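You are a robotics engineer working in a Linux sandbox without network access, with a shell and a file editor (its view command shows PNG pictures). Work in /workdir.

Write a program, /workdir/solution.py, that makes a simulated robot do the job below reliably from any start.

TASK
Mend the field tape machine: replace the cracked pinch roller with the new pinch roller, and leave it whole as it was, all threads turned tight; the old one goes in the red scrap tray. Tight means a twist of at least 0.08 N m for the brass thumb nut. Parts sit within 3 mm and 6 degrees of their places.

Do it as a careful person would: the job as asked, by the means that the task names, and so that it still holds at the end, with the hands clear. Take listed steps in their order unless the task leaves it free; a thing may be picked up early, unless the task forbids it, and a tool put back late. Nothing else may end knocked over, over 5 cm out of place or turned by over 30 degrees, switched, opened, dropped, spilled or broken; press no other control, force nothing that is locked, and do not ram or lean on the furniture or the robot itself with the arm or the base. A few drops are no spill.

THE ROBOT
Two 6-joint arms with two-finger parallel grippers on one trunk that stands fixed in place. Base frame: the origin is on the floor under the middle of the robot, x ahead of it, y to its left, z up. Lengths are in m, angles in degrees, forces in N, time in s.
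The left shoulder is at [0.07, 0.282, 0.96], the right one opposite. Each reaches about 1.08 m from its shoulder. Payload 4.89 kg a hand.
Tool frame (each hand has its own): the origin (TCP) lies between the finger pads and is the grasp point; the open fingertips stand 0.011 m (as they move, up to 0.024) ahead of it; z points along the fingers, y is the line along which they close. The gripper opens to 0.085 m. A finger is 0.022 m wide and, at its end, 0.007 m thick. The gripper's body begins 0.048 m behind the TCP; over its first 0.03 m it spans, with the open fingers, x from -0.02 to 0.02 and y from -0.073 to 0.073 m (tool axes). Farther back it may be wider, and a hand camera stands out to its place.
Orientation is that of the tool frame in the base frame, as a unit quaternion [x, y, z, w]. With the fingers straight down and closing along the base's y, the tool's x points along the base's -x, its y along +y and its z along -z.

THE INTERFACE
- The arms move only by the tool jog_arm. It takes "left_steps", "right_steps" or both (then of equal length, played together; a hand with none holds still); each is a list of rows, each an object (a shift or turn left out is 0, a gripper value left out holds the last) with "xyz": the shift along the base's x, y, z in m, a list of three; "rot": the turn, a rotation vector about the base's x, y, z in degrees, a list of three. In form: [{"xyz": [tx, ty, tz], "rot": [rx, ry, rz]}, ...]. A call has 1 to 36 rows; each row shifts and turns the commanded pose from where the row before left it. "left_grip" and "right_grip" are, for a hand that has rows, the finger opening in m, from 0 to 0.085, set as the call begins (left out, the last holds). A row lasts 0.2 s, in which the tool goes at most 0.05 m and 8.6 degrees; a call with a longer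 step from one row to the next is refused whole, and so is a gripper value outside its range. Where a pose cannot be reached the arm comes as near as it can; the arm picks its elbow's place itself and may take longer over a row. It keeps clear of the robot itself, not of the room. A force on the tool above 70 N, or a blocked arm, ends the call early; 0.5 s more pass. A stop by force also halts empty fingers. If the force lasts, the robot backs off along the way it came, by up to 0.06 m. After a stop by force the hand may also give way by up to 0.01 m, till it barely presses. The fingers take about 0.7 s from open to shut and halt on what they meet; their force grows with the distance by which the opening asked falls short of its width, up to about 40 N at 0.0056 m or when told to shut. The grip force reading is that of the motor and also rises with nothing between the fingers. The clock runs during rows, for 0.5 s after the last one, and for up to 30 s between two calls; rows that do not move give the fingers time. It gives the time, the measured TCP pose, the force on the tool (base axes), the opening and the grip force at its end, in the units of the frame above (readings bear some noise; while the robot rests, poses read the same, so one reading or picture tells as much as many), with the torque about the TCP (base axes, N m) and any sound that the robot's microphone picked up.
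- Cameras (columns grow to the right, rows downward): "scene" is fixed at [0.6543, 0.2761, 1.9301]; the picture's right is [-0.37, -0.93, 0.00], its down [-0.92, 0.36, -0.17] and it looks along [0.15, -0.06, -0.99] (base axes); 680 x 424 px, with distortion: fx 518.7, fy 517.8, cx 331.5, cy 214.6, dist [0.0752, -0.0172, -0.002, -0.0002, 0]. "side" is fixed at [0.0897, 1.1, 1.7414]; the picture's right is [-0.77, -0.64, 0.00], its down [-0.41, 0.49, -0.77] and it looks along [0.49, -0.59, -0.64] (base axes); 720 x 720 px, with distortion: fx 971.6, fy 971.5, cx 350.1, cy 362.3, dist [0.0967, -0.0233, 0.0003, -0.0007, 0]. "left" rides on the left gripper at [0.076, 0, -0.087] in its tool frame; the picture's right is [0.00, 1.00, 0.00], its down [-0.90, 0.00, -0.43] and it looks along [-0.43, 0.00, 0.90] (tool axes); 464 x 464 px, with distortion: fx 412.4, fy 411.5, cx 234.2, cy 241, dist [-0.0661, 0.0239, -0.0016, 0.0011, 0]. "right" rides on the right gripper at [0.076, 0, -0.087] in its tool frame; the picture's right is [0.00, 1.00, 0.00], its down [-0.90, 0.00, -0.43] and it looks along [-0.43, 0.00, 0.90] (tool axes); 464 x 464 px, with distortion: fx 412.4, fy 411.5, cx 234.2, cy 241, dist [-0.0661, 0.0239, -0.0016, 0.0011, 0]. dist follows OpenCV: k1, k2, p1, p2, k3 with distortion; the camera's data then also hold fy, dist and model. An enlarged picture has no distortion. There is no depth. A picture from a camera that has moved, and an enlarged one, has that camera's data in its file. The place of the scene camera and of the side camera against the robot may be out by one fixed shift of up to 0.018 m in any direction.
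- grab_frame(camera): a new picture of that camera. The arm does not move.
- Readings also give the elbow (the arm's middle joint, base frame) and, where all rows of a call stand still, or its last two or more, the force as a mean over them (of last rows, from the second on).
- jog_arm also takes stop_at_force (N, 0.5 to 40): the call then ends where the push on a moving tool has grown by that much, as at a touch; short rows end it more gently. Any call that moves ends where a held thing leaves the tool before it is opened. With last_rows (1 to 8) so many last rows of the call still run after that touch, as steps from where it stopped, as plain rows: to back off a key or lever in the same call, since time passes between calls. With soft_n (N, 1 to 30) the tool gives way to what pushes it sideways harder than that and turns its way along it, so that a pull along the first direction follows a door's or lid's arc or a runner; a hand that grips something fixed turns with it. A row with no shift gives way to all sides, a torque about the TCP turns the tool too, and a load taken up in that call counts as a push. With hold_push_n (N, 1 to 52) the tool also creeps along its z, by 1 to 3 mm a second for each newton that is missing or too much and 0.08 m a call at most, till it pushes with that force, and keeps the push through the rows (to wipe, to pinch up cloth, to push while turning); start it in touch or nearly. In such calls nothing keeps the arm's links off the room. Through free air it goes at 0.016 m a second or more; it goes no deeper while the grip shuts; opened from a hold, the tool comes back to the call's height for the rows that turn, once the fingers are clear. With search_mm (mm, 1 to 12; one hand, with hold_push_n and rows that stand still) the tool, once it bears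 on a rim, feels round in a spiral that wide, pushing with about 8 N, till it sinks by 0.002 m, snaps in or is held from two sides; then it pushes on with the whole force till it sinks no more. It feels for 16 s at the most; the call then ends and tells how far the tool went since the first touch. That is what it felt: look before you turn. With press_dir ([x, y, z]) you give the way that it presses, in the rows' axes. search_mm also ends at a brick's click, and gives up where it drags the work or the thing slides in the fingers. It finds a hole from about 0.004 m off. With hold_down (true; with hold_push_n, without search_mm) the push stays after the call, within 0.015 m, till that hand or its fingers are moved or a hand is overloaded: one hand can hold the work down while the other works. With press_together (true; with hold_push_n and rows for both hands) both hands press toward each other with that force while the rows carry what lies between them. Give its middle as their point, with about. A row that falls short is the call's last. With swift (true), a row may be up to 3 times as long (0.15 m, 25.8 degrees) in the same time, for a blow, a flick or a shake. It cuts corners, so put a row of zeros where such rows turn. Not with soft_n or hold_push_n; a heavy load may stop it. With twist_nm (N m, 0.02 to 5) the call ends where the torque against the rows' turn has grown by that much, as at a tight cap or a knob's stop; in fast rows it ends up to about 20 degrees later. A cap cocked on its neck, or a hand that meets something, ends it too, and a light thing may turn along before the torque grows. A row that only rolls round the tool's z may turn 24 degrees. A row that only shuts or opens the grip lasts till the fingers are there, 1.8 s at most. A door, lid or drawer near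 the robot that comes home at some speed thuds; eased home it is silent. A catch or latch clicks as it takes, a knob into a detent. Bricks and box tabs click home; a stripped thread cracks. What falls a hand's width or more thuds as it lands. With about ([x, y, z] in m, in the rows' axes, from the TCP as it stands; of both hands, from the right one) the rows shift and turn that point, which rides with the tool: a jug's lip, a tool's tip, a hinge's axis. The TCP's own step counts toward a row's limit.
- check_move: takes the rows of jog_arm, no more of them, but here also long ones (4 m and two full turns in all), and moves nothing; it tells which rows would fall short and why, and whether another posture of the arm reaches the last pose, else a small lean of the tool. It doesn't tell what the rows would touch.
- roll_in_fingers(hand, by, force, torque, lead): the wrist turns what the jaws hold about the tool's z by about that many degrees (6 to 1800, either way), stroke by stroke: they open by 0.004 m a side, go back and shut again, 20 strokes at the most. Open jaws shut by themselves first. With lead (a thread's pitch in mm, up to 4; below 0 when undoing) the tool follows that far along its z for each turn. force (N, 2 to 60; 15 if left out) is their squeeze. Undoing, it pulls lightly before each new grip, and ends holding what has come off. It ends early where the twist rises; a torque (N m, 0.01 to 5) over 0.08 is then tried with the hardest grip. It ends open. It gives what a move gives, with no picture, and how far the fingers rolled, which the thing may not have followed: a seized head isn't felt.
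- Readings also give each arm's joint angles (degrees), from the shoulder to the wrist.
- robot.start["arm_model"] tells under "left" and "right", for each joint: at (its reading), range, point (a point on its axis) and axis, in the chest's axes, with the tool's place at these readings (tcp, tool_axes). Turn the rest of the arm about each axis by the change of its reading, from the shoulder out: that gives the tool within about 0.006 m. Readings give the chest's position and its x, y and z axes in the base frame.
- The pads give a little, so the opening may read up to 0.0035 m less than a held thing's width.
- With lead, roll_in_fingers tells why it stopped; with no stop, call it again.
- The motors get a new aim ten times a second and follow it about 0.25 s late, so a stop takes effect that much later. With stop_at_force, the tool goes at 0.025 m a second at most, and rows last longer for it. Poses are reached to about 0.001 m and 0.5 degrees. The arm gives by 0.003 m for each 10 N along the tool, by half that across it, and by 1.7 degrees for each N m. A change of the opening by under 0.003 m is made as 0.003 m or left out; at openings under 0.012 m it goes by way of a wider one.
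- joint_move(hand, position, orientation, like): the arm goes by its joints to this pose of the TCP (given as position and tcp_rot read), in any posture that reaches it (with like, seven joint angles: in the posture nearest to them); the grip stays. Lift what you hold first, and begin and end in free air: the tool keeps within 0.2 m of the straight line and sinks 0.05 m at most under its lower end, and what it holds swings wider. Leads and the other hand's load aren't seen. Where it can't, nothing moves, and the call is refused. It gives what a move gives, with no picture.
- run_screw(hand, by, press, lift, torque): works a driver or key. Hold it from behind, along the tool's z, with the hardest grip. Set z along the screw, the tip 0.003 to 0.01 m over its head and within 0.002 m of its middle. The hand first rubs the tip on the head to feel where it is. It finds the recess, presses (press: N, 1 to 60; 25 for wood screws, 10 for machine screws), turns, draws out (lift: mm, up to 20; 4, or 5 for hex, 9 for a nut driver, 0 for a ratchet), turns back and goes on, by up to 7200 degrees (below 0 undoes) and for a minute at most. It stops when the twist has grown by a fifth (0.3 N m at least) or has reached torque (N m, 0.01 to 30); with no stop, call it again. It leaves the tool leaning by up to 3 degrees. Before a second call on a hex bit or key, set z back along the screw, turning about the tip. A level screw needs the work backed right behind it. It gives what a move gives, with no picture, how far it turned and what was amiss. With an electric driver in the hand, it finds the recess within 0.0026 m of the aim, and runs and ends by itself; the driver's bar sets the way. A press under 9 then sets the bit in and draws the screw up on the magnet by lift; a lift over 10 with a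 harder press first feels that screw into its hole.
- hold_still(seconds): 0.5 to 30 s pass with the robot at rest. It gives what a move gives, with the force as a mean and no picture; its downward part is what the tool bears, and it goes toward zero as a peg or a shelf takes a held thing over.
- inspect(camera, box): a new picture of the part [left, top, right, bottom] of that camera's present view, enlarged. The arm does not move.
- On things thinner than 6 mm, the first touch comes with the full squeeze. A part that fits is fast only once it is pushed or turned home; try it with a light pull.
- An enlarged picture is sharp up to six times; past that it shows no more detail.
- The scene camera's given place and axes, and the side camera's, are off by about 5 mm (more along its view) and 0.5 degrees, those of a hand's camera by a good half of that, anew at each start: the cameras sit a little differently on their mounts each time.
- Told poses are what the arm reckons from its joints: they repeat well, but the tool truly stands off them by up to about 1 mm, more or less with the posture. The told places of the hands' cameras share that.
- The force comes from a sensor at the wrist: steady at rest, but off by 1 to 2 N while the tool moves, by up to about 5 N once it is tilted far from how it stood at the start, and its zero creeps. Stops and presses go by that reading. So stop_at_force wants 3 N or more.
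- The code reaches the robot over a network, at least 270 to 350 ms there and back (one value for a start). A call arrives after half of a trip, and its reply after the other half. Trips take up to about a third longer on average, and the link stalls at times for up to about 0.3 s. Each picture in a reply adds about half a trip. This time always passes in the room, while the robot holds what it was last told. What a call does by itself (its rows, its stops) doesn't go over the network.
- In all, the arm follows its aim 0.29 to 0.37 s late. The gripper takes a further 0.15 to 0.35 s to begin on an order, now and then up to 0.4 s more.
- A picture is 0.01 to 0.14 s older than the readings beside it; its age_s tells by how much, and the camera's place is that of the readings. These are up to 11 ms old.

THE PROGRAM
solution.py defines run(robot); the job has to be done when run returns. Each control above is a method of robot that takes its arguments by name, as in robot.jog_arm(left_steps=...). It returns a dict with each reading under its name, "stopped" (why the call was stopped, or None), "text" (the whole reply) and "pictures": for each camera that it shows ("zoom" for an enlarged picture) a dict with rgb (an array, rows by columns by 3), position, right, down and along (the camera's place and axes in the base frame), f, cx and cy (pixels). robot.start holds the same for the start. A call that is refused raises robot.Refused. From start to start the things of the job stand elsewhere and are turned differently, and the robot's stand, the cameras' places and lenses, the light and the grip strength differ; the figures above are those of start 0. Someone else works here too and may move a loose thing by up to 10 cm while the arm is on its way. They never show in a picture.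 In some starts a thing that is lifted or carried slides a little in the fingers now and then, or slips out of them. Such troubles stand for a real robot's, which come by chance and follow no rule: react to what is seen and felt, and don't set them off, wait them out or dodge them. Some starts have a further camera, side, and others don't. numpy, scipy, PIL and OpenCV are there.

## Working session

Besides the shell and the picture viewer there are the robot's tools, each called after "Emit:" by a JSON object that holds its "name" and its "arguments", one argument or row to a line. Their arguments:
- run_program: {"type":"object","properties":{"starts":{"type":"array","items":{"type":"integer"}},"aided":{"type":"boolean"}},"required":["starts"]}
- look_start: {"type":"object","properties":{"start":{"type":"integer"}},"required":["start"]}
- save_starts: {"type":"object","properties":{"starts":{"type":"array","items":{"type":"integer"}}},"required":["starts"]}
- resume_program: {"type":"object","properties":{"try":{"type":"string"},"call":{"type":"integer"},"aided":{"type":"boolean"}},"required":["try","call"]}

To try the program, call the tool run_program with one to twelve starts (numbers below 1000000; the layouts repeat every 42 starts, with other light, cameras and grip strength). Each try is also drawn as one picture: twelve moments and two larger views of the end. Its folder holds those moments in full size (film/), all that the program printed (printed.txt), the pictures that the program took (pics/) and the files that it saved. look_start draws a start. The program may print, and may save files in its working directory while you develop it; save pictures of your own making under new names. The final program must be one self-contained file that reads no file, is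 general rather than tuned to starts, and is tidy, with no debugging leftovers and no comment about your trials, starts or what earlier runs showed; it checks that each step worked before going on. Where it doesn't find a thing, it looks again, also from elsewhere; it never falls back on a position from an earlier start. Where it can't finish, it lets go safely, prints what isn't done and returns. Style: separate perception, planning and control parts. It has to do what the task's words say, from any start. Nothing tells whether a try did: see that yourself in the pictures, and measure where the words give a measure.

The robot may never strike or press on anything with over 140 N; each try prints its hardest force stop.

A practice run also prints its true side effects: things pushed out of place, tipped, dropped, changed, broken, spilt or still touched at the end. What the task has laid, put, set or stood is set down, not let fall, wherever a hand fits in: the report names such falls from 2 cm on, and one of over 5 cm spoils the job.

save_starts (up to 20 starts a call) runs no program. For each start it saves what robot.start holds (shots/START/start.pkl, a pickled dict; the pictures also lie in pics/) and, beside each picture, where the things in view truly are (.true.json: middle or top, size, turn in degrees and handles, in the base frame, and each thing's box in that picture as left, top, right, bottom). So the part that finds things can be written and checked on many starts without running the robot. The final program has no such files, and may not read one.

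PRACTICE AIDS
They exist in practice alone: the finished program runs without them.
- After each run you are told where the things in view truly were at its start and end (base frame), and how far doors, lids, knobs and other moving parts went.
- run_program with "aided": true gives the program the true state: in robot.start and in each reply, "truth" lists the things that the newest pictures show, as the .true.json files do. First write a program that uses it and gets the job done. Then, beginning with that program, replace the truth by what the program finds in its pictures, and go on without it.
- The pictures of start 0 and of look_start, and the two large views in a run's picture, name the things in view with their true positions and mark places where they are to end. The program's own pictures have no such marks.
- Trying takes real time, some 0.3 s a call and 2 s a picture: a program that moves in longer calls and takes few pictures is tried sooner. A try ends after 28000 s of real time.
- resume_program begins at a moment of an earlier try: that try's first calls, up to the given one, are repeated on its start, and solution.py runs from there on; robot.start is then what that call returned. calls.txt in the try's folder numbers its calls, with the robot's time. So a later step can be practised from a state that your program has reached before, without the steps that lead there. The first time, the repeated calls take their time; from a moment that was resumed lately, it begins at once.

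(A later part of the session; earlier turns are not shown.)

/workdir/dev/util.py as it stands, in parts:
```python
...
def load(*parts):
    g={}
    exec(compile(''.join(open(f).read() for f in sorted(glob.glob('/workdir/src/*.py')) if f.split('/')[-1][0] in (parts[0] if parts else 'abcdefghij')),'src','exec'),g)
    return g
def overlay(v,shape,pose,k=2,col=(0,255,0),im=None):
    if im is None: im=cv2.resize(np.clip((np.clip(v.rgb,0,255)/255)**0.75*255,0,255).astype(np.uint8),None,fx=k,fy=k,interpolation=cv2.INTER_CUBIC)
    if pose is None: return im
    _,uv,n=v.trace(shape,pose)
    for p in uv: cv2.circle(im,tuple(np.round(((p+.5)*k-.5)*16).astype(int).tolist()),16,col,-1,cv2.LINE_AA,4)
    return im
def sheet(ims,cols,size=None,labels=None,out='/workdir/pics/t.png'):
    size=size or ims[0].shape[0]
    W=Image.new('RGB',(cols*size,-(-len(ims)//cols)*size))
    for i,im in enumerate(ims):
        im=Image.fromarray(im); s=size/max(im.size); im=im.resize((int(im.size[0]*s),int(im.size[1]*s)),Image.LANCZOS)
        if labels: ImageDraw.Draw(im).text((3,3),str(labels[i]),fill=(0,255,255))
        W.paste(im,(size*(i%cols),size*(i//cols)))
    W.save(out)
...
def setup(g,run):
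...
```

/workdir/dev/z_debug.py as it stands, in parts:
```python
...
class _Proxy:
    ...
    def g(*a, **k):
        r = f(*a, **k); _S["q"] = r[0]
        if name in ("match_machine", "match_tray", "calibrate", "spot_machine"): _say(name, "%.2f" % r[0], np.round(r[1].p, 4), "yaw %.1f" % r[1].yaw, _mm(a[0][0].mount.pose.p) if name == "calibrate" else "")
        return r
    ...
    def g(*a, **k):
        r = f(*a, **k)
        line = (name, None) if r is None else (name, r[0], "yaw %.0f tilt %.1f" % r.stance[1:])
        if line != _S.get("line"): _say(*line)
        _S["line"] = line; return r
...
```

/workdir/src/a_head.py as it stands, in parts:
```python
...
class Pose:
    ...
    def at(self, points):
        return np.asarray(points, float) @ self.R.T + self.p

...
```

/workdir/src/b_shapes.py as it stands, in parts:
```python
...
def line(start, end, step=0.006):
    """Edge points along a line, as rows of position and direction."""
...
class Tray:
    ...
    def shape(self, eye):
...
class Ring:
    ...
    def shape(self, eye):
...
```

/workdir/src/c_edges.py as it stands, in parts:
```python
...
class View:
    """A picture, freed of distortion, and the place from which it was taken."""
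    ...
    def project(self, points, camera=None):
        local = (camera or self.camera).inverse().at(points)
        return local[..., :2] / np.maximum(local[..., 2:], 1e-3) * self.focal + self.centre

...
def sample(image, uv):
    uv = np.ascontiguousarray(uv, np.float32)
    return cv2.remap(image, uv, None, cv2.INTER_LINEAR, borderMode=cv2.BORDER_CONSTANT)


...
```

```bash
cd /workdir; cat > dev/lg.sh <<'EOF'
#!/bin/bash
sed -e 's/stopped: stopped in row [0-9]* ([a-z]* hand): //' -e 's/TOUCH.*/TOUCH/' -e "s/'stop_at_force'/sf/" -e "s/'[a-z]*_grip'/g/" -e 's/ pinch roller//' -e 's/brass thumb //' -e 's/, /,/g' -e 's/\(0\.[0-9]\{4\}\)[0-9]*/\1/g' /workdir/runs/$1/log.txt | cut -c1-${2:-170}
EOF
chmod +x dev/lg.sh; dev/lg.sh 016_start0 | grep -v "{g:"
```

```text
   0.0 == find the machine
   0.0 spot_machine 0.73 [0.816 0.192 0.83 ] yaw 0.0 
  10.3 match_machine 0.70 [0.8117 0.2035 0.8317] yaw 0.1 
  31.9   l jog_ {sf: 3.5} [0.8115,0.2027,0.899] F [0.1,-0.1,0.9] op 0.0 stopped in row 21 (left hand): TOUCH
  31.9 calibrate 0.62 [0.8111 0.2054 0.8298] yaw 0.1 [77.8,1.0,-84.9]
  31.9 == find the trays and the new roller
  40.5 match_tray 0.93 [ 0.85   -0.0651  0.7548] yaw 5.4 
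  40.5 match_tray 0.70 [ 0.8652 -0.2061  0.7548] yaw -0.9 
  53.0 calibrate 0.81 [ 0.8494 -0.0657  0.7548] yaw 5.4 [75.9,-1.1,-87.5]
  57.1 match_tray 0.92 [ 0.8494 -0.0655  0.7548] yaw 5.4 
  57.1 match_tray 0.73 [ 0.8654 -0.2091  0.7548] yaw -0.4 
  63.6 sight #8 r new  q 0.93 OK guess [-5.9,-268.1,-62.0] shift [0.5,0.4,0.0] lean 0.0 err [0.2,0.7,-0.2] tilt 0
  63.6 == take the cover off
  81.1 sight #9 l head cover  q 0.92 OK guess [0.0,0.0,0.0] shift [0.2,0.1,-0.2] lean 0.5 err [0.2,0.3,-1.0] tilt 0
  87.4   l jog_ {sf: 7} [0.8114,0.2045,0.8773] F [0.5,-0.5,-0.4] op 0.0581
  89.6 sight #10 l head cover held q 0.85 OK guess [0.2,0.1,-0.2] shift [-0.1,-0.0,0.3] lean 0.2 err [0.1,0.3,-0.6] tilt 0
  93.3   l jog_ {} [0.8112,0.2039,0.8929] F [0.3,-0.5,-0.8] op 0.0473 heard: pop
  95.9 sight #11 l head cover held q 0.84 OK guess [-0.1,-0.1,47.1] shift [-0.1,0.0,0.0] lean 0.5 err [0.0,0.1,0.4] tilt 0
 100.9 sight #12 l head cover held q 0.97 OK guess [94.7,75.2,48.7] shift [0.1,0.1,-0.0] lean 0.5 err [0.6,0.7,-0.1] tilt 0
 107.8   l jog_ {sf: 4} [0.9046,0.2797,0.8911] F [-0.4,0.0,0.6] op 0.0473 stopped in row 16 (left hand): TOUCH
 111.7 sight #13 l head cover  q 0.98 OK guess [94.8,74.6,13.7] shift [0.2,-0.1,-0.5] lean 0.6 err [0.7,-0.0,-0.6] tilt 0
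 111.7 == find the spindle
 123.5 == undo the thumb nut
 130.0 sight #16 l nut  q 0.70 OK guess [-3.1,-36.4,34.0] shift [-0.0,0.0,0.6] lean 0.7 err [0.1,-0.0,0.4] tilt 0
 136.2   l jog_ {sf: 7} [0.8075,0.1677,0.8857] F [0.4,-0.1,0.2] op 0.0299
 212.4   l roll {'hand': 'left','by': -1800,'lead': -1.0,'force': 30} [0.8078,0.1691,0.8892] F [0.3,0.0,-0.6] op 0.0288 fingers rolled: -861.0 strokes: 7
 221.7 sight #17 l nut  q 0.72 OK guess [-3.1,-36.4,34.6] shift [0.3,0.2,2.0] lean 0.4 err [0.4,0.1,-0.7] tilt 0
 228.0   l jog_ {sf: 7} [0.8081,0.1691,0.8879] F [-0.1,0.1,-0.1] op 0.0288
 295.7   l roll {'hand': 'left','by': -1800,'lead': -1.0,'force': 30} [0.8084,0.1689,0.8899] F [0.8,0.2,-0.6] op 0.0288 fingers rolled: -860.0 strokes: 6
 305.0 sight #18 l nut  q 0.74 OK guess [-2.8,-36.2,36.6] shift [0.0,-0.1,2.0] lean 0.1 err [0.4,0.0,-0.7] tilt 0
 311.3   l jog_ {sf: 7} [0.8087,0.169,0.8903] F [0.3,-0.1,-0.2] op 0.0288
 348.9   l roll {'hand': 'left','by': -1800,'lead': -1.0,'force': 30} [0.8083,0.1693,0.8965] F [0.0,0.7,-0.4] op 0.0187 fingers rolled: -500.0 strokes: 4 stopped: it has 
 350.0 == lay the thumb nut aside
 351.8 sight #19 l nut held q 0.71 OK guess [-2.5,-36.2,51.4] shift [0.2,-0.1,0.9] lean 0.2 err [0.9,0.1,0.0] tilt 0
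 351.8 plan_carry plate yaw 0 tilt 0.0
 358.2 sight #20 l nut held q 0.73 OK guess [-10.4,51.2,34.3] shift [0.3,-0.0,-0.4] lean 0.3 err [-0.1,-0.4,-0.3] tilt 0
 358.2 plan_carry plate yaw 0 tilt -0.1
 364.8   l jog_ {sf: 4} [0.8004,0.2564,0.8602] F [0.3,0.1,0.7] op 0.0187 stopped in row 14 (left hand): TOUCH
 368.7 sight #21 l nut  q 0.71 OK guess [-10.6,51.0,9.0] shift [0.0,-0.0,0.0] lean 0.0 err [0.4,0.4,-0.2] tilt 0
 368.7 == lay the collar aside
 368.7 plan_pickup left yaw 0 tilt 0.0
 373.8 sight #22 l roller collar  q 0.74 OK guess [-3.1,-36.4,25.0] shift [0.1,0.3,-0.1] lean 0.1 err [0.2,0.2,-0.3] tilt 0
 380.2   l jog_ {sf: 7} [0.8085,0.1683,0.8771] F [0.3,-0.1,-0.1] op 0.0323
 384.7 sight #23 l roller collar held q 0.72 OK guess [-3.3,-36.6,49.9] shift [-0.1,-0.5,0.5] lean 0.2 err [-0.2,0.3,0.2] tilt 0
 384.7 plan_carry plate yaw 0 tilt 0.2
 387.9 sight #24 l roller collar held q 0.73 OK guess [-11.2,11.6,33.1] shift [-0.0,-0.0,-0.0] lean 0.1 err [-0.1,-0.1,-0.2] tilt 0
 387.9 plan_carry plate yaw 0 tilt 0.3
 394.5   l jog_ {sf: 4} [0.8009,0.2169,0.8602] F [0.4,-0.2,0.4] op 0.0209 stopped in row 13 (left hand): TOUCH
 398.4 sight #25 l roller collar  q 0.94 OK guess [-10.6,11.6,8.5] shift [0.2,0.0,-0.5] lean 0.0 err [-0.3,-0.0,-0.2] tilt 0
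 398.4 == put the cracked roller in the scrap tray
 398.4 plan_pickup left yaw 0 tilt 0.0
 403.5 sight #26 l cracked  q 0.62 OK guess [-3.1,-36.4,14.0] shift [-0.3,0.2,0.7] lean 0.1 err [-0.2,0.1,0.4] tilt 0
 410.1   l jog_ {sf: 7} [0.8081,0.1682,0.8646] F [0.2,0.4,0.2] op 0.0356
 415.2 sight #27 l cracked held q 0.82 OK guess [-3.5,-36.0,52.0] shift [0.0,-0.8,-0.3] lean 0.3 err [-0.3,0.5,0.4] tilt 0
 415.2 plan_carry spare tray yaw 0 tilt 0.5
 420.6 sight #28 l cracked held q 0.78 OK guess [-31.8,-256.2,-39.6] shift [-0.0,-0.0,0.0] lean 0.3 err [-0.1,0.0,0.2] tilt 0
 420.6 plan_carry spare tray yaw 0 tilt 0.3
 426.6   l jog_ {sf: 4} [0.7801,-0.0509,0.7888] F [0.4,0.3,0.6] op 0.0249 stopped in row 12 (left hand): TOUCH
 430.5 sight #29 l cracked  q 0.80 OK guess [-31.7,-256.3,-61.5] shift [0.2,-0.0,-0.5] lean 0.0 err [0.2,-0.0,-0.2] tilt 0
 430.5 plan_pickup right yaw -15 tilt 0.0
 443.1 sight #30 r cracked  q 0.79 OK guess [-31.5,-256.3,-62.0] shift [0.3,0.3,0.0] lean 0.0 err [0.5,0.3,-0.2] tilt 0
 449.8   r jog_ {sf: 7} [0.7794,-0.05,0.7862] F [-0.3,-0.5,1.2] op 0.0363
 453.3 sight #31 r cracked held q 0.65 OK guess [-31.0,-256.0,-50.1] shift [0.3,1.1,0.2] lean 0.1 err [0.9,0.4,-0.2] tilt 0
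 453.3 plan_carry scrap tray yaw 0 tilt 0.1
 458.1 sight #32 r cracked held q 0.68 OK guess [52.2,-413.7,-37.8] shift [0.1,0.0,-0.1] lean 0.1 err [0.2,0.8,-0.2] tilt 0
 463.3   r jog_ {sf: 4} [0.8635,-0.2088,0.7843] F [-0.4,-0.2,2.3] op 0.024 stopped in row 8 (right hand): TOUCH
 467.2 sight #33 r cracked  q 0.66 OK guess [52.8,-413.6,-63.9] shift [0.1,0.2,-0.1] lean 0.0 err [0.9,1.1,-0.2] tilt 0
 467.2 == fit the new roller
 467.2 plan_pickup left yaw 0 tilt 0.0
 477.6 sight #34 l new  q 0.96 OK guess [-5.5,-267.6,-62.0] shift [-0.3,-0.6,0.0] lean 0.0 err [-0.1,0.1,-0.2] tilt 0
 484.2   l jog_ {sf: 7} [0.8058,-0.0632,0.7872] F [0.1,0.4,-0.1] op 0.0356
 488.0 sight #35 l new held q 0.89 OK guess [-5.9,-268.2,-50.7] shift [-0.2,-0.4,0.4] lean 0.2 err [-0.4,-0.3,0.5] tilt 0
 488.0 plan_carry spindle yaw 0 tilt 0.5
 493.5 sight #36 l new held q 0.85 OK guess [-2.7,-36.9,56.6] shift [0.1,0.0,-0.1] lean 0.3 err [0.6,0.4,0.2] tilt 1
 493.5 plan_carry spindle yaw 0 tilt 0.6
 499.3   l jog_ {sf: 5} [0.8083,0.1685,0.893] F [0.0,0.2,0.0] op 0.0249 stopped in row 11 (left hand): TOUCH
 502.8   l jog_ {'hold_push_n': 8,'search_mm': 3} [0.8082,0.168,0.8835] F [-1.0,0.3,1.4] op 0.0249 the left tool went since the first touch: [-0.0002,0.0,-0.0093] stopped
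 504.1   l jog_ {sf: 5} [0.8082,0.1681,0.8831] F [0.3,0.0,-0.4] op 0.0249 stopped in row 3 (left hand): TOUCH
 511.6   l jog_ {'hold_push_n': 20,'search_mm': 3} [0.8072,0.169,0.8634] F [-0.5,0.0,0.6] op 0.0249 the left tool went since the first touch: [-0.0008,0.0004,0.0] stopped
 513.3   l jog_ {sf: 5} [0.8072,0.169,0.8634] F [-0.1,0.3,0.1] op 0.0249 stopped in row 4 (left hand): TOUCH
 517.2 sight #37 l new  q 0.60 OK guess [-3.6,-36.4,14.3] shift [0.0,-0.0,-0.0] lean 0.4 err [-0.4,-0.1,0.0] tilt 0
 517.2 == fit the collar
 517.2 plan_pickup left yaw 0 tilt 0.0
 522.0 sight #38 l roller collar  q 0.93 OK guess [-10.4,11.6,8.0] shift [-0.0,-0.2,0.0] lean 0.0 err [-0.4,-0.2,-0.2] tilt 0
 528.4   l jog_ {sf: 7} [0.801,0.2167,0.8599] F [0.1,0.4,-0.3] op 0.0317
 532.1 sight #39 l roller collar held q 0.74 OK guess [-10.4,11.5,19.7] shift [-0.3,-0.1,0.6] lean 0.1 err [-0.6,-0.2,0.0] tilt 0
 532.1 plan_carry spindle yaw 0 tilt -0.0
 535.5 sight #40 l roller collar held q 0.78 OK guess [-2.8,-36.3,54.9] shift [0.2,-0.0,-0.3] lean 0.2 err [-0.4,0.0,0.3] tilt 0
 541.6   l jog_ {sf: 5} [0.8091,0.169,0.8894] F [0.4,0.1,-0.4] op 0.0209
 544.6   l jog_ {sf: 5} [0.809,0.169,0.8773] F [0.3,0.3,0.2] op 0.0209 stopped in row 11 (left hand): TOUCH
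 548.5 sight #41 l roller collar  q 0.77 OK guess [-2.6,-36.4,25.5] shift [-0.2,0.3,-0.0] lean 0.1 err [-0.6,0.3,0.2] tilt 0
 548.5 == fit the thumb nut
 548.5 plan_pickup left yaw 0 tilt 0.0
 551.8 sight #42 l nut  q 0.72 OK guess [-10.6,51.0,9.0] shift [-0.2,0.2,0.0] lean 0.0 err [0.2,0.6,-0.2] tilt 0
 558.3   l jog_ {sf: 7} [0.8007,0.2566,0.8598] F [0.0,0.3,-0.5] op 0.0317
 562.0 sight #43 l nut held q 0.67 OK guess [-10.8,50.8,20.7] shift [0.2,-0.1,-0.2] lean 0.4 err [0.4,0.0,-0.7] tilt 0
 562.0 plan_carry spindle yaw 0 tilt -0.3
 565.8 sight #44 l nut held q 0.81 OK guess [-2.6,-36.0,55.0] shift [-0.4,-0.0,0.5] lean 0.6 err [0.1,0.3,0.3] tilt 0
 565.8 plan_carry spindle yaw 0 tilt 0.4
 571.4   l jog_ {sf: 5} [0.8098,0.1691,0.892] F [0.6,0.6,-0.3] op 0.0187 stopped in row 10 (left hand): TOUCH
 576.5   l jog_ {'hold_push_n': 8,'search_mm': 3} [0.8095,0.1691,0.8919] F [0.5,-0.1,0.2] op 0.0187 the left tool went since the first touch: [-0.0003,0.0,-0.0001] stoppe
 582.2   l jog_ {'hold_push_n': 20,'search_mm': 3} [0.8093,0.1692,0.8918] F [0.8,-0.3,0.2] op 0.0187 the left tool went since the first touch: [-0.0002,0.0001,-0.0001] st
 586.4 sight #45 l nut held q 0.77 OK guess [-2.6,-35.9,51.8] shift [-1.3,-0.0,-0.3] lean 1.6 err [0.2,0.5,0.3] tilt 1
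 586.4 plan_carry spindle yaw 0 tilt 1.9
 591.9   l jog_ {sf: 5} [0.8096,0.1691,0.8917] F [0.0,0.6,0.4] op 0.0185 stopped in row 9 (left hand): TOUCH
 593.7   l jog_ {sf: 5} [0.8096,0.1691,0.8918] F [0.4,0.8,0.8] op 0.0185 stopped in row 5 (left hand): TOUCH
 597.7 sight #46 l nut  q 0.73 OK guess [-2.9,-36.4,40.9] shift [-0.2,0.1,-0.4] lean 0.4 err [0.1,-0.0,0.3] tilt 0
 597.7 == tighten the thumb nut
 600.4 sight #47 l nut  q 0.74 OK guess [-3.1,-36.4,40.5] shift [0.4,0.2,-0.5] lean 0.4 err [0.5,0.2,-0.3] tilt 0
 606.6   l jog_ {sf: 7} [0.8082,0.1691,0.891] F [0.0,0.7,-0.5] op 0.0304
 672.1   l roll {'hand': 'left','by': 1800,'lead': 1.0,'force': 30,'torque': 0.15} [0.8082,0.1694,0.8886] F [0.0,0.5,-0.7] op 0.0284 fingers rolled: 1060.0 strokes: 7
 675.6 sight #48 l nut  q 0.81 OK guess [-2.7,-36.1,40.0] shift [-0.3,0.2,-2.0] lean 0.3 err [0.2,0.4,0.7] tilt 0
 682.6 sight #49 l nut  q 0.78 OK guess [-3.0,-35.9,37.9] shift [0.2,-0.2,-1.0] lean 0.2 err [0.4,0.2,-0.3] tilt 0
 688.9   l jog_ {sf: 7} [0.8081,0.1698,0.8879] F [0.6,0.7,-0.1] op 0.0279
 754.2   l roll {'hand': 'left','by': 1800,'lead': 1.0,'force': 30,'torque': 0.15} [0.8084,0.1692,0.8853] F [0.4,0.4,-0.6] op 0.0288 fingers rolled: 1060.0 strokes: 7
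 757.7 sight #50 l nut  q 0.76 OK guess [-2.8,-36.1,37.0] shift [0.0,0.1,-1.6] lean 0.4 err [0.5,0.3,0.1] tilt 0
 764.6 sight #51 l nut  q 0.76 OK guess [-2.7,-36.1,35.4] shift [-0.1,-0.1,-0.9] lean 0.6 err [0.4,0.2,-0.8] tilt 0
 770.9   l jog_ {sf: 7} [0.808,0.1691,0.8865] F [0.4,0.5,-0.2] op 0.0288
 785.9   l roll {'hand': 'left','by': 1800,'lead': 1.0,'force': 30,'torque': 0.15} [0.8079,0.169,0.8866] F [0.0,0.5,-0.6] op 0.0279 fingers rolled: 39.0 strokes: 2 stoppe
 790.0 sight #52 l nut  q 0.76 OK guess [-2.8,-36.2,34.4] shift [-0.4,-0.2,0.0] lean 0.5 err [-0.0,-0.0,0.2] tilt 0
 790.0 == put the cover back
 795.1 sight #53 l head cover  q 0.98 OK guess [95.0,74.5,13.2] shift [0.1,-0.2,0.0] lean 0.7 err [0.9,0.7,-0.6] tilt 0
 801.5   l jog_ {sf: 7} [0.906,0.2796,0.8909] F [0.2,0.7,-0.9] op 0.0581
 808.8 sight #54 l head cover held q 0.97 OK guess [94.6,74.5,46.2] shift [-0.3,-0.3,0.4] lean 0.3 err [0.2,-0.3,-0.1] tilt 0
 814.1 sight #55 l head cover held q 0.83 OK guess [-0.0,-0.1,49.1] shift [0.1,-0.1,0.0] lean 0.2 err [0.1,0.0,-0.6] tilt 0
 821.5   l jog_ {sf: 5} [0.8111,0.2053,0.879] F [0.4,0.9,0.1] op 0.0469 stopped in row 19 (left hand): TOUCH
 825.9 sight #56 l head cover  q 0.91 OK guess [0.2,-0.3,1.6] shift [-0.1,0.2,-0.3] lean 0.3 err [0.2,0.1,-0.4] tilt 0
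 836.1   l jog_ {sf: 3.5} [0.8108,0.2055,0.9001] F [0.5,0.6,0.6] op 0.0 stopped in row 10 (left hand): TOUCH
 839.5   l jog_ {'hold_push_n': 20} [0.8111,0.2056,0.8994] F [-3.6,1.8,20.0] op 0.0
 846.9   l jog_ {sf: 3.5} [0.8104,0.2047,0.9] F [0.1,0.7,0.6] op 0.0 stopped in row 10 (left hand): TOUCH
 850.2   l jog_ {'hold_push_n': 35} [0.81,0.2047,0.8983] F [-11.2,3.4,36.0] op 0.0 heard: snap
 857.7   l jog_ {sf: 3.5} [0.812,0.2061,0.8989] F [0.1,0.5,0.2] op 0.0 stopped in row 10 (left hand): TOUCH
```

```bash
cd /workdir; dev/lg.sh 016_start13 | sed -n '/lay the collar/,$p' | head -30; echo; dev/lg.sh 016_start3 | sed -n '/cracked roller in/,$p' | head -32
```

```text
 373.9 == lay the collar aside
 373.9 plan_pickup left yaw -0 tilt 0.0
 378.9   l jog_ {g: 0.0320} [0.8579,0.1193,0.907] F [1.1,0.1,0.7] op 0.0323
 378.9 sight #23 l roller collar  q 0.74 OK guess [-3.2,-36.4,25.0] shift [0.2,0.2,-0.3] lean 0.2 err [0.0,0.1,-0.8] tilt 0
 385.2   l jog_ {sf: 7} [0.859,0.1195,0.8767] F [1.0,0.1,0.9] op 0.0323
 386.8   l jog_ {g: 0.0} [0.859,0.1195,0.8768] F [1.1,0.0,1.5] op 0.0209
 389.6 sight #24 l roller collar held q 0.77 OK guess [-2.9,-35.9,49.3] shift [-0.0,0.3,0.4] lean 0.4 err [0.0,0.8,-0.8] tilt 0
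 389.6 plan_carry plate yaw -0 tilt -0.1
 392.9 sight #25 l roller collar held q 0.78 OK guess [-10.6,12.3,33.0] shift [-0.1,-0.0,0.1] lean 0.2 err [-0.6,0.6,-0.4] tilt 0
 392.9 plan_carry plate yaw -0 tilt 0.1
 397.8   l jog_ {sf: 4} [0.8519,0.1676,0.8729] F [0.5,-0.1,1.6] op 0.0209 stopped in row 5 (left hand): TOUCH
 402.0 sight #26 l roller collar held q 0.76 OK guess [-10.6,12.2,33.3] shift [-0.0,-0.0,0.0] lean 0.3 err [-0.5,-0.5,-0.1] tilt 0
 406.9   l jog_ {sf: 4} [0.8517,0.1679,0.8727] F [0.5,-0.4,1.6] op 0.0209 stopped in row 5 (left hand): TOUCH
 411.0 sight #27 l roller collar held q 0.79 OK guess [-10.3,12.4,33.1] shift [0.0,0.0,-0.0] lean 0.3 err [-0.2,-0.3,-0.4] tilt 0
 415.9   l jog_ {sf: 4} [0.8519,0.1682,0.8729] F [0.0,0.2,2.5] op 0.0209 stopped in row 6 (left hand): TOUCH
 420.0 sight #28 l roller collar held q 0.76 OK guess [-10.5,12.6,32.4] shift [-0.0,0.0,0.0] lean 0.3 err [-0.4,-0.1,-1.0] tilt 0
 425.1   l jog_ {sf: 4} [0.8518,0.1685,0.8727] F [-0.1,0.8,1.7] op 0.0209 stopped in row 6 (left hand): TOUCH
 428.6   l jog_ {sf: 4} [0.8518,0.1673,0.873] F [0.2,-0.3,1.6] op 0.0209 stopped in row 4 (left hand): TOUCH
 430.2   l jog_ {g: 0.0320} [0.8518,0.1674,0.873] F [0.7,-0.3,0.6] op 0.0317

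 394.6 == put the cracked roller in the scrap tray
 394.6 plan_pickup left yaw 0 tilt 0.0
 399.7   l jog_ {g: 0.0360} [0.807,0.2195,0.9006] F [-0.8,1.1,0.1] op 0.0367
 399.7 sight #26 l cracked  q 0.59 OK guess [-3.5,-35.9,14.0] shift [-0.5,0.2,0.5] lean 0.1 err [-0.1,0.7,0.2] tilt 0
 406.1   l jog_ {sf: 7} [0.8069,0.2192,0.8645] F [-0.3,1.0,0.3] op 0.0364
 407.8   l jog_ {g: 0.0} [0.8069,0.2191,0.8647] F [-0.3,1.0,0.7] op 0.0248
 411.1 sight #27 l cracked held q 0.80 OK guess [-4.1,-35.4,52.5] shift [0.4,-0.6,-0.1] lean 0.5 err [0.2,0.4,0.1] tilt 0
 411.1 plan_carry spare tray yaw 0 tilt 0.4
 416.2 sight #28 l cracked held q 0.73 OK guess [-15.9,-230.7,-53.3] shift [0.0,0.0,-0.0] lean 0.4 err [0.0,0.5,0.3] tilt 1
 416.2 plan_carry spare tray yaw 0 tilt 0.3
 421.4   l jog_ {sf: 4} [0.7953,0.0248,0.7887] F [-0.2,0.6,0.8] op 0.0248 stopped in row 9 (left hand): TOUCH
 422.9   l jog_ {g: 0.0360} [0.7953,0.0248,0.7887] F [-0.4,0.7,0.4] op 0.0357
 425.2 sight #29 l cracked  q 0.71 OK guess [-15.9,-230.5,-61.6] shift [0.1,-0.1,-0.4] lean 0.0 err [-0.0,0.7,-0.3] tilt 0
 425.2 plan_pickup right yaw 0 tilt 0.0
 437.7   r jog_ {g: 0.0360} [0.7979,0.0237,0.8187] F [0.4,-0.2,-0.1] op 0.036
 437.7 sight #30 r cracked  q 0.72 OK guess [-15.9,-230.6,-62.0] shift [2.1,-0.0,7.3] lean 1.3 err [2.0,0.7,6.9] tilt 0
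 440.6 sight #31 r cracked  q 0.74 OK guess [-13.8,-230.6,-54.7] shift [-0.1,0.0,0.0] lean 1.2 err [2.0,0.7,6.9] tilt 0
 447.1   r jog_ {sf: 7} [0.8001,0.0238,0.7957] F [0.1,-0.2,-0.1] op 0.036
 448.6   r jog_ {g: 0.0} [0.8001,0.0238,0.7958] F [0.1,-0.4,-0.3] op 0.0248
 450.5 sight #32 r cracked held q 0.61 OK guess [-13.8,-230.6,-43.4] shift [0.1,-0.6,-0.1] lean 0.9 err [2.2,0.1,7.2] tilt 0
 450.5 plan_carry scrap tray yaw 0 tilt 1.0
 455.2 sight #33 r cracked held q 0.55 OK guess [55.5,-417.2,-38.4] shift [-0.0,0.0,0.1] lean 0.3 err [2.2,0.4,7.4] tilt 1
 455.2 plan_carry scrap tray yaw 0 tilt 0.9
 459.2   r jog_ {sf: 4} [0.87,-0.1614,0.7938] F [0.8,-0.7,-0.1] op 0.0248 stopped in row 3 (right hand): TOUCH
 465.1 match_tray 0.64 [ 0.864  -0.0009  0.7547] yaw -3.4 
 465.1 match_tray 0.69 [ 0.868  -0.161   0.7547] yaw 0.3 
 472.5 sight #35 r cracked held q 0.54 OK guess [55.2,-418.0,-54.8] shift [0.0,0.0,-0.2] lean 1.3 err [2.9,0.6,6.7] tilt 0
 472.5 plan_carry scrap tray yaw 0 tilt 2.2
 476.5   r jog_ {sf: 4} [0.8696,-0.1627,0.7939] F [1.4,-0.2,-0.3] op 0.0248 stopped in row 3 (right hand): TOUCH
 482.3 match_tray 0.63 [ 8.640e-01 -6.000e-04  7.547e-01] yaw -3.5 
 482.3 match_tray 0.69 [ 0.8679 -0.1606  0.7547] yaw 0.1 
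 489.8 sight #37 r cracked held q 0.55 OK guess [55.3,-417.2,-54.4] shift [-0.1,-0.0,0.0] lean 0.9 err [2.8,0.3,7.3] tilt 1
```

```bash
cd /workdir; for s in 3 13 21; do dev/lg.sh 016_start$s | grep "calibrate\|match_tray\|sight #8\|sight #9" | head -8; done; dev/lg.sh 016_start21 | grep -B6 -A12 MISSED | grep -v "{g:"
cat >> dev/util.py <<'EOF'
def pics(run): return pickle.load(open(f'/workdir/runs/{run}/pics.pkl','rb'))
def view(g,e,mount=None):
    Pose=g['Pose']; m=mount
    if m is None: m=g['Mount'].__new__(g['Mount']); m.pose=Pose(*e['mount'])
    return g['View'](dict(rgb=e['rgb'],f=e['f'][0],fy=e['f'][1],cx=e['c'][0],cy=e['c'][1]),m,Pose(*e['carrier']))
def bench_of(g,e):
    Pose=g['Pose']; b=g['Bench'](); b.machine=Pose(*e['machine']); b.spindle=e['spindle']
    for x in b.rings+b.trays+(b.cover,): x.pose=None if e['bench'][x.name] is None else Pose(*e['bench'][x.name])
    return b
EOF
cat > /tmp/v.py <<'EOF'
import sys; sys.path.insert(0,'/workdir/dev')
from util import *
G=load("abcdefgh"); globals().update(G)
P=pics('016_start3'); ims=[]
for i in (3,4,5):
    v=view(G,P[i],view(G,P[6]).mount); b=bench_of(G,P[7]); ims.append(overlay(v,b.spare.shape,b.spare.pose))
P=pics('016_start13')
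for i in (14,15,25): ims.append(overlay(view(G,P[i]),None,None))
sheet(ims,3,size=600)
EOF
python /tmp/v.py
```

```text
  31.7 calibrate 0.58 [0.8118 0.2553 0.8297] yaw 0.3 [73.8,1.9,-85.4]
  40.4 match_tray 0.80 [ 0.8623 -0.0021  0.7547] yaw -3.1 
  40.4 match_tray 0.68 [ 0.8658 -0.1617  0.7547] yaw 0.3 
  52.7 calibrate 0.66 [ 0.8638 -0.0022  0.7547] yaw -3.1 [73.8,0.3,-88.7]
  56.6 match_tray 0.81 [ 8.645e-01 -1.000e-04  7.547e-01] yaw -3.3 
  56.6 match_tray 0.68 [ 0.8688 -0.1605  0.7547] yaw 0.1 
  62.9 sight #8 r new  q 0.90 OK guess [51.9,-302.1,-62.0] shift [-5.1,0.6,7.0] lean 0.5 err [2.9,0.1,6.6] tilt 0
  80.1 sight #9 l head cover  q 0.97 OK guess [0.0,0.0,0.0] shift [-0.1,1.1,0.1] lean 0.3 err [0.7,1.3,-0.7] tilt 0
  31.4 calibrate 0.50 [0.8611 0.1553 0.8296] yaw -0.2 [74.8,0.1,-89.2]
  40.5 match_tray 0.83 [ 0.9098 -0.1104  0.7546] yaw -5.7 
  40.5 match_tray 0.69 [ 0.9109 -0.2589  0.7546] yaw -0.2 
  53.0 calibrate 0.70 [ 0.9127 -0.1117  0.7546] yaw -5.9 [72.6,-1.8,-88.6]
  57.1 match_tray 0.82 [ 0.9132 -0.1085  0.7546] yaw -5.9 
  57.1 match_tray 0.67 [ 0.9159 -0.262   0.7546] yaw -0.3 
  63.6 sight #8 r new  q 0.95 OK guess [74.2,-264.6,-62.0] shift [-5.9,0.1,7.8] lean 0.6 err [1.5,-1.5,7.3] tilt 0
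  81.0 sight #9 l head cover  q 0.92 OK guess [0.0,0.0,0.0] shift [-0.3,0.4,0.0] lean 0.3 err [-0.2,0.6,-0.9] tilt 0
  32.3 calibrate 0.56 [0.8611 0.105  0.8294] yaw 0.1 [78.3,2.1,-84.8]
  41.4 match_tray 0.92 [ 0.9033 -0.1701  0.7544] yaw 3.2 
  41.4 match_tray 0.78 [ 0.9108 -0.3069  0.7544] yaw -0.5 
  54.0 calibrate 0.78 [ 0.9067 -0.1699  0.7544] yaw 3.1 [73.5,-0.1,-87.7]
  58.2 match_tray 0.93 [ 0.9071 -0.17    0.7544] yaw 3.1 
  58.2 match_tray 0.79 [ 0.9141 -0.3076  0.7544] yaw -0.8 
  64.7 sight #8 r new  q 0.96 OK guess [11.3,-322.7,-62.0] shift [0.7,0.2,0.0] lean 0.0 err [0.6,0.6,-0.6] tilt 0
  81.6 sight #9 l head cover  q 0.96 OK guess [0.0,0.0,0.0] shift [-0.1,0.7,-0.2] lean 0.3 err [0.0,0.6,-1.4] tilt 0
 426.3 plan_carry spare tray yaw -30 tilt 15.2
 432.0   l jog_ {sf: 4} [0.8346,-0.1515,0.7895] F [1.6,-0.4,-0.5] op 0.0248 stopped in row 10 (left hand): TOUCH
 436.1 sight #29 l cracked  q 0.81 OK guess [-23.8,-258.3,-61.5] shift [0.5,-0.2,-0.5] lean 0.0 err [0.2,-0.5,-0.6] tilt 0
 436.1 plan_pickup right yaw 0 tilt 0.0
 449.1 sight #30 r cracked  q 0.05 MISSED guess [-23.3,-258.5,-62.0]
 457.1 match_tray 0.93 [ 0.9068 -0.17    0.7544] yaw 3.1 
 457.1 match_tray 0.79 [ 0.9138 -0.3074  0.7544] yaw -0.6 
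 463.1 sight #33 r cracked  q 0.96 MISSED guess [2.4,-318.6,-48.0] truly [29.5,-270.1,-61.4] 0
 463.1 sight #34 r cracked  q 0.84 OK guess [29.5,-269.5,-62.0] shift [0.2,-0.4,0.0] lean 0.0 err [0.2,0.2,-0.6] tilt 0
 474.6 sight #35 r cracked  q 0.73 OK guess [29.7,-269.9,-62.0] shift [0.3,0.4,0.0] lean 0.0 err [0.5,0.6,-0.6] tilt 0
 481.4   r jog_ {sf: 7} [0.8916,-0.1653,0.7867] F [0.1,0.1,1.1] op 0.0365
 484.9 sight #36 r cracked held q 0.68 OK guess [29.9,-269.5,-50.1] shift [0.2,-0.3,0.2] lean 0.9 err [0.7,0.3,-0.6] tilt 0
 484.9 plan_carry scrap tray yaw 0 tilt 1.0
 489.2 sight #37 r cracked held q 0.61 OK guess [52.1,-413.6,-38.4] shift [-0.1,0.0,0.3] lean 0.6 err [0.8,0.5,-0.8] tilt 1
 489.2 plan_carry scrap tray yaw 0 tilt 0.6
 494.5   r jog_ {sf: 4} [0.9136,-0.3091,0.7845] F [0.4,0.3,0.4] op 0.024 stopped in row 9 (right hand): TOUCH
 498.5 sight #38 r cracked  q 0.70 OK guess [52.0,-413.5,-64.0] shift [0.3,0.1,-0.0] lean 0.0 err [1.1,0.6,-0.6] tilt 0
```

View /workdir/pics/t.png

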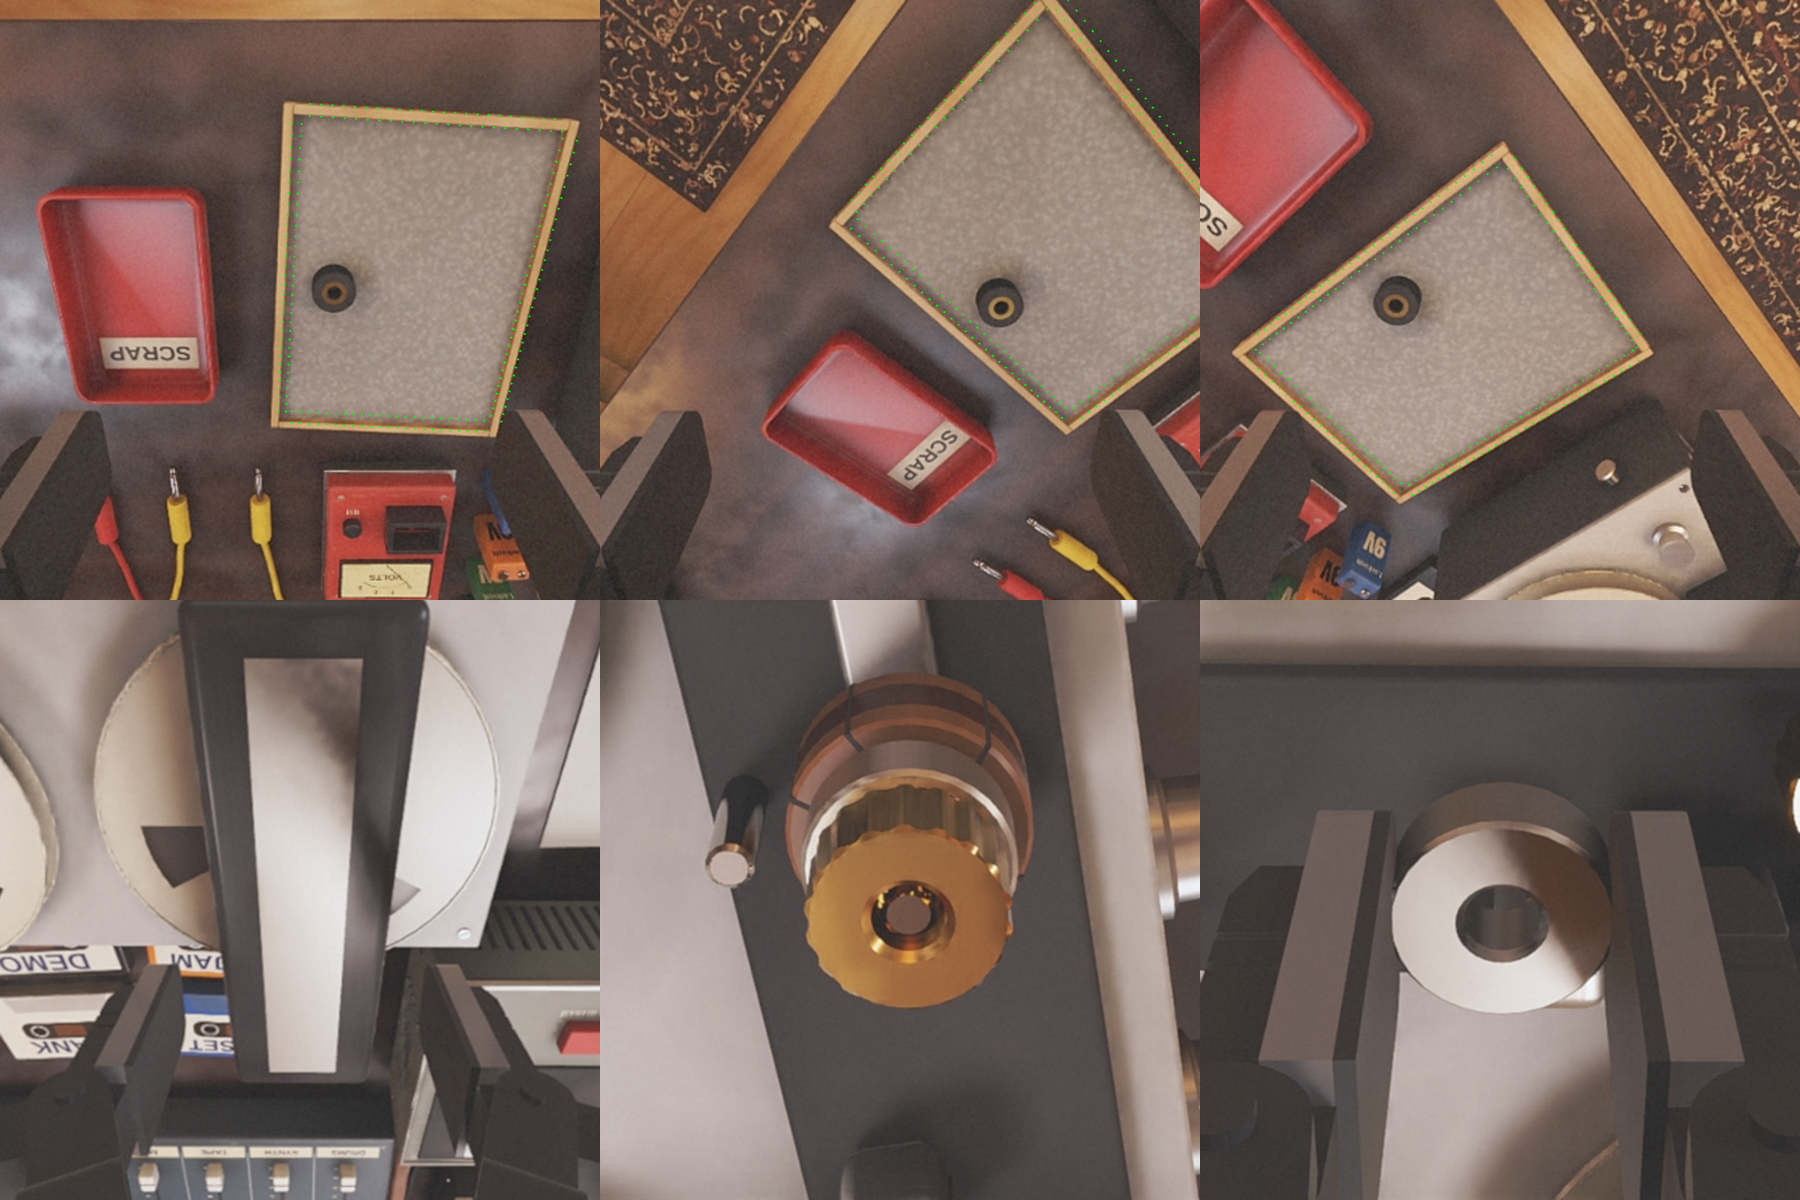

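```bash
cd /workdir; cat > /tmp/v.py <<'EOF'
import sys; sys.path.insert(0,'/workdir/dev')
from util import *
G=load("abcdefgh"); globals().update(G)
def ortho(v,M,z,x0=-0.035,x1=0.035,y0=-0.08,y1=0.08,s=0.0002):
    X,Y=np.meshgrid(np.arange(x0,x1,s),np.arange(y0,y1,s),indexing='ij')
    uv=v.project(M.at(np.dstack([X,Y,0*X+z]))); im=np.clip((np.clip(sample(v.rgb,uv),0,255)/255)**.6*255,0,255).astype(np.uint8).copy()
    for x in np.arange(-0.03,x1,0.01): cv2.line(im,(0,int(round((x-x0)/s))),(im.shape[1],int(round((x-x0)/s))),(0,255,0) if abs(x)<1e-6 else (0,120,120),1)
    for y in np.arange(-0.07,y1,0.01): cv2.line(im,(int(round((y-y0)/s)),0),(int(round((y-y0)/s)),im.shape[0] if abs(y)<1e-6 else 15),(0,255,0),1)
    return im
L,m,p,tool=setup(G,'014_start2')
e=[e for e in L if e['tag']=='open'][0]; v=View(e['pic'],m,tool(e))
P=pics('016_start0')
rows=[np.hstack([ortho(v,p,0.02),ortho(v,p,0.004)])]
b=bench_of(G,P[25])
rows.append(np.hstack([ortho(view(G,P[25]),b.machine,0.02),ortho(view(G,P[25]),b.machine,0.004)]))
rows.append(np.hstack([ortho(view(G,P[21]),b.machine,0.02),ortho(view(G,P[21]),b.machine,0.004)]))
Image.fromarray(np.vstack(rows)).save('/workdir/pics/t.png')
EOF
python /tmp/v.py
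```

```text
(no output)
```

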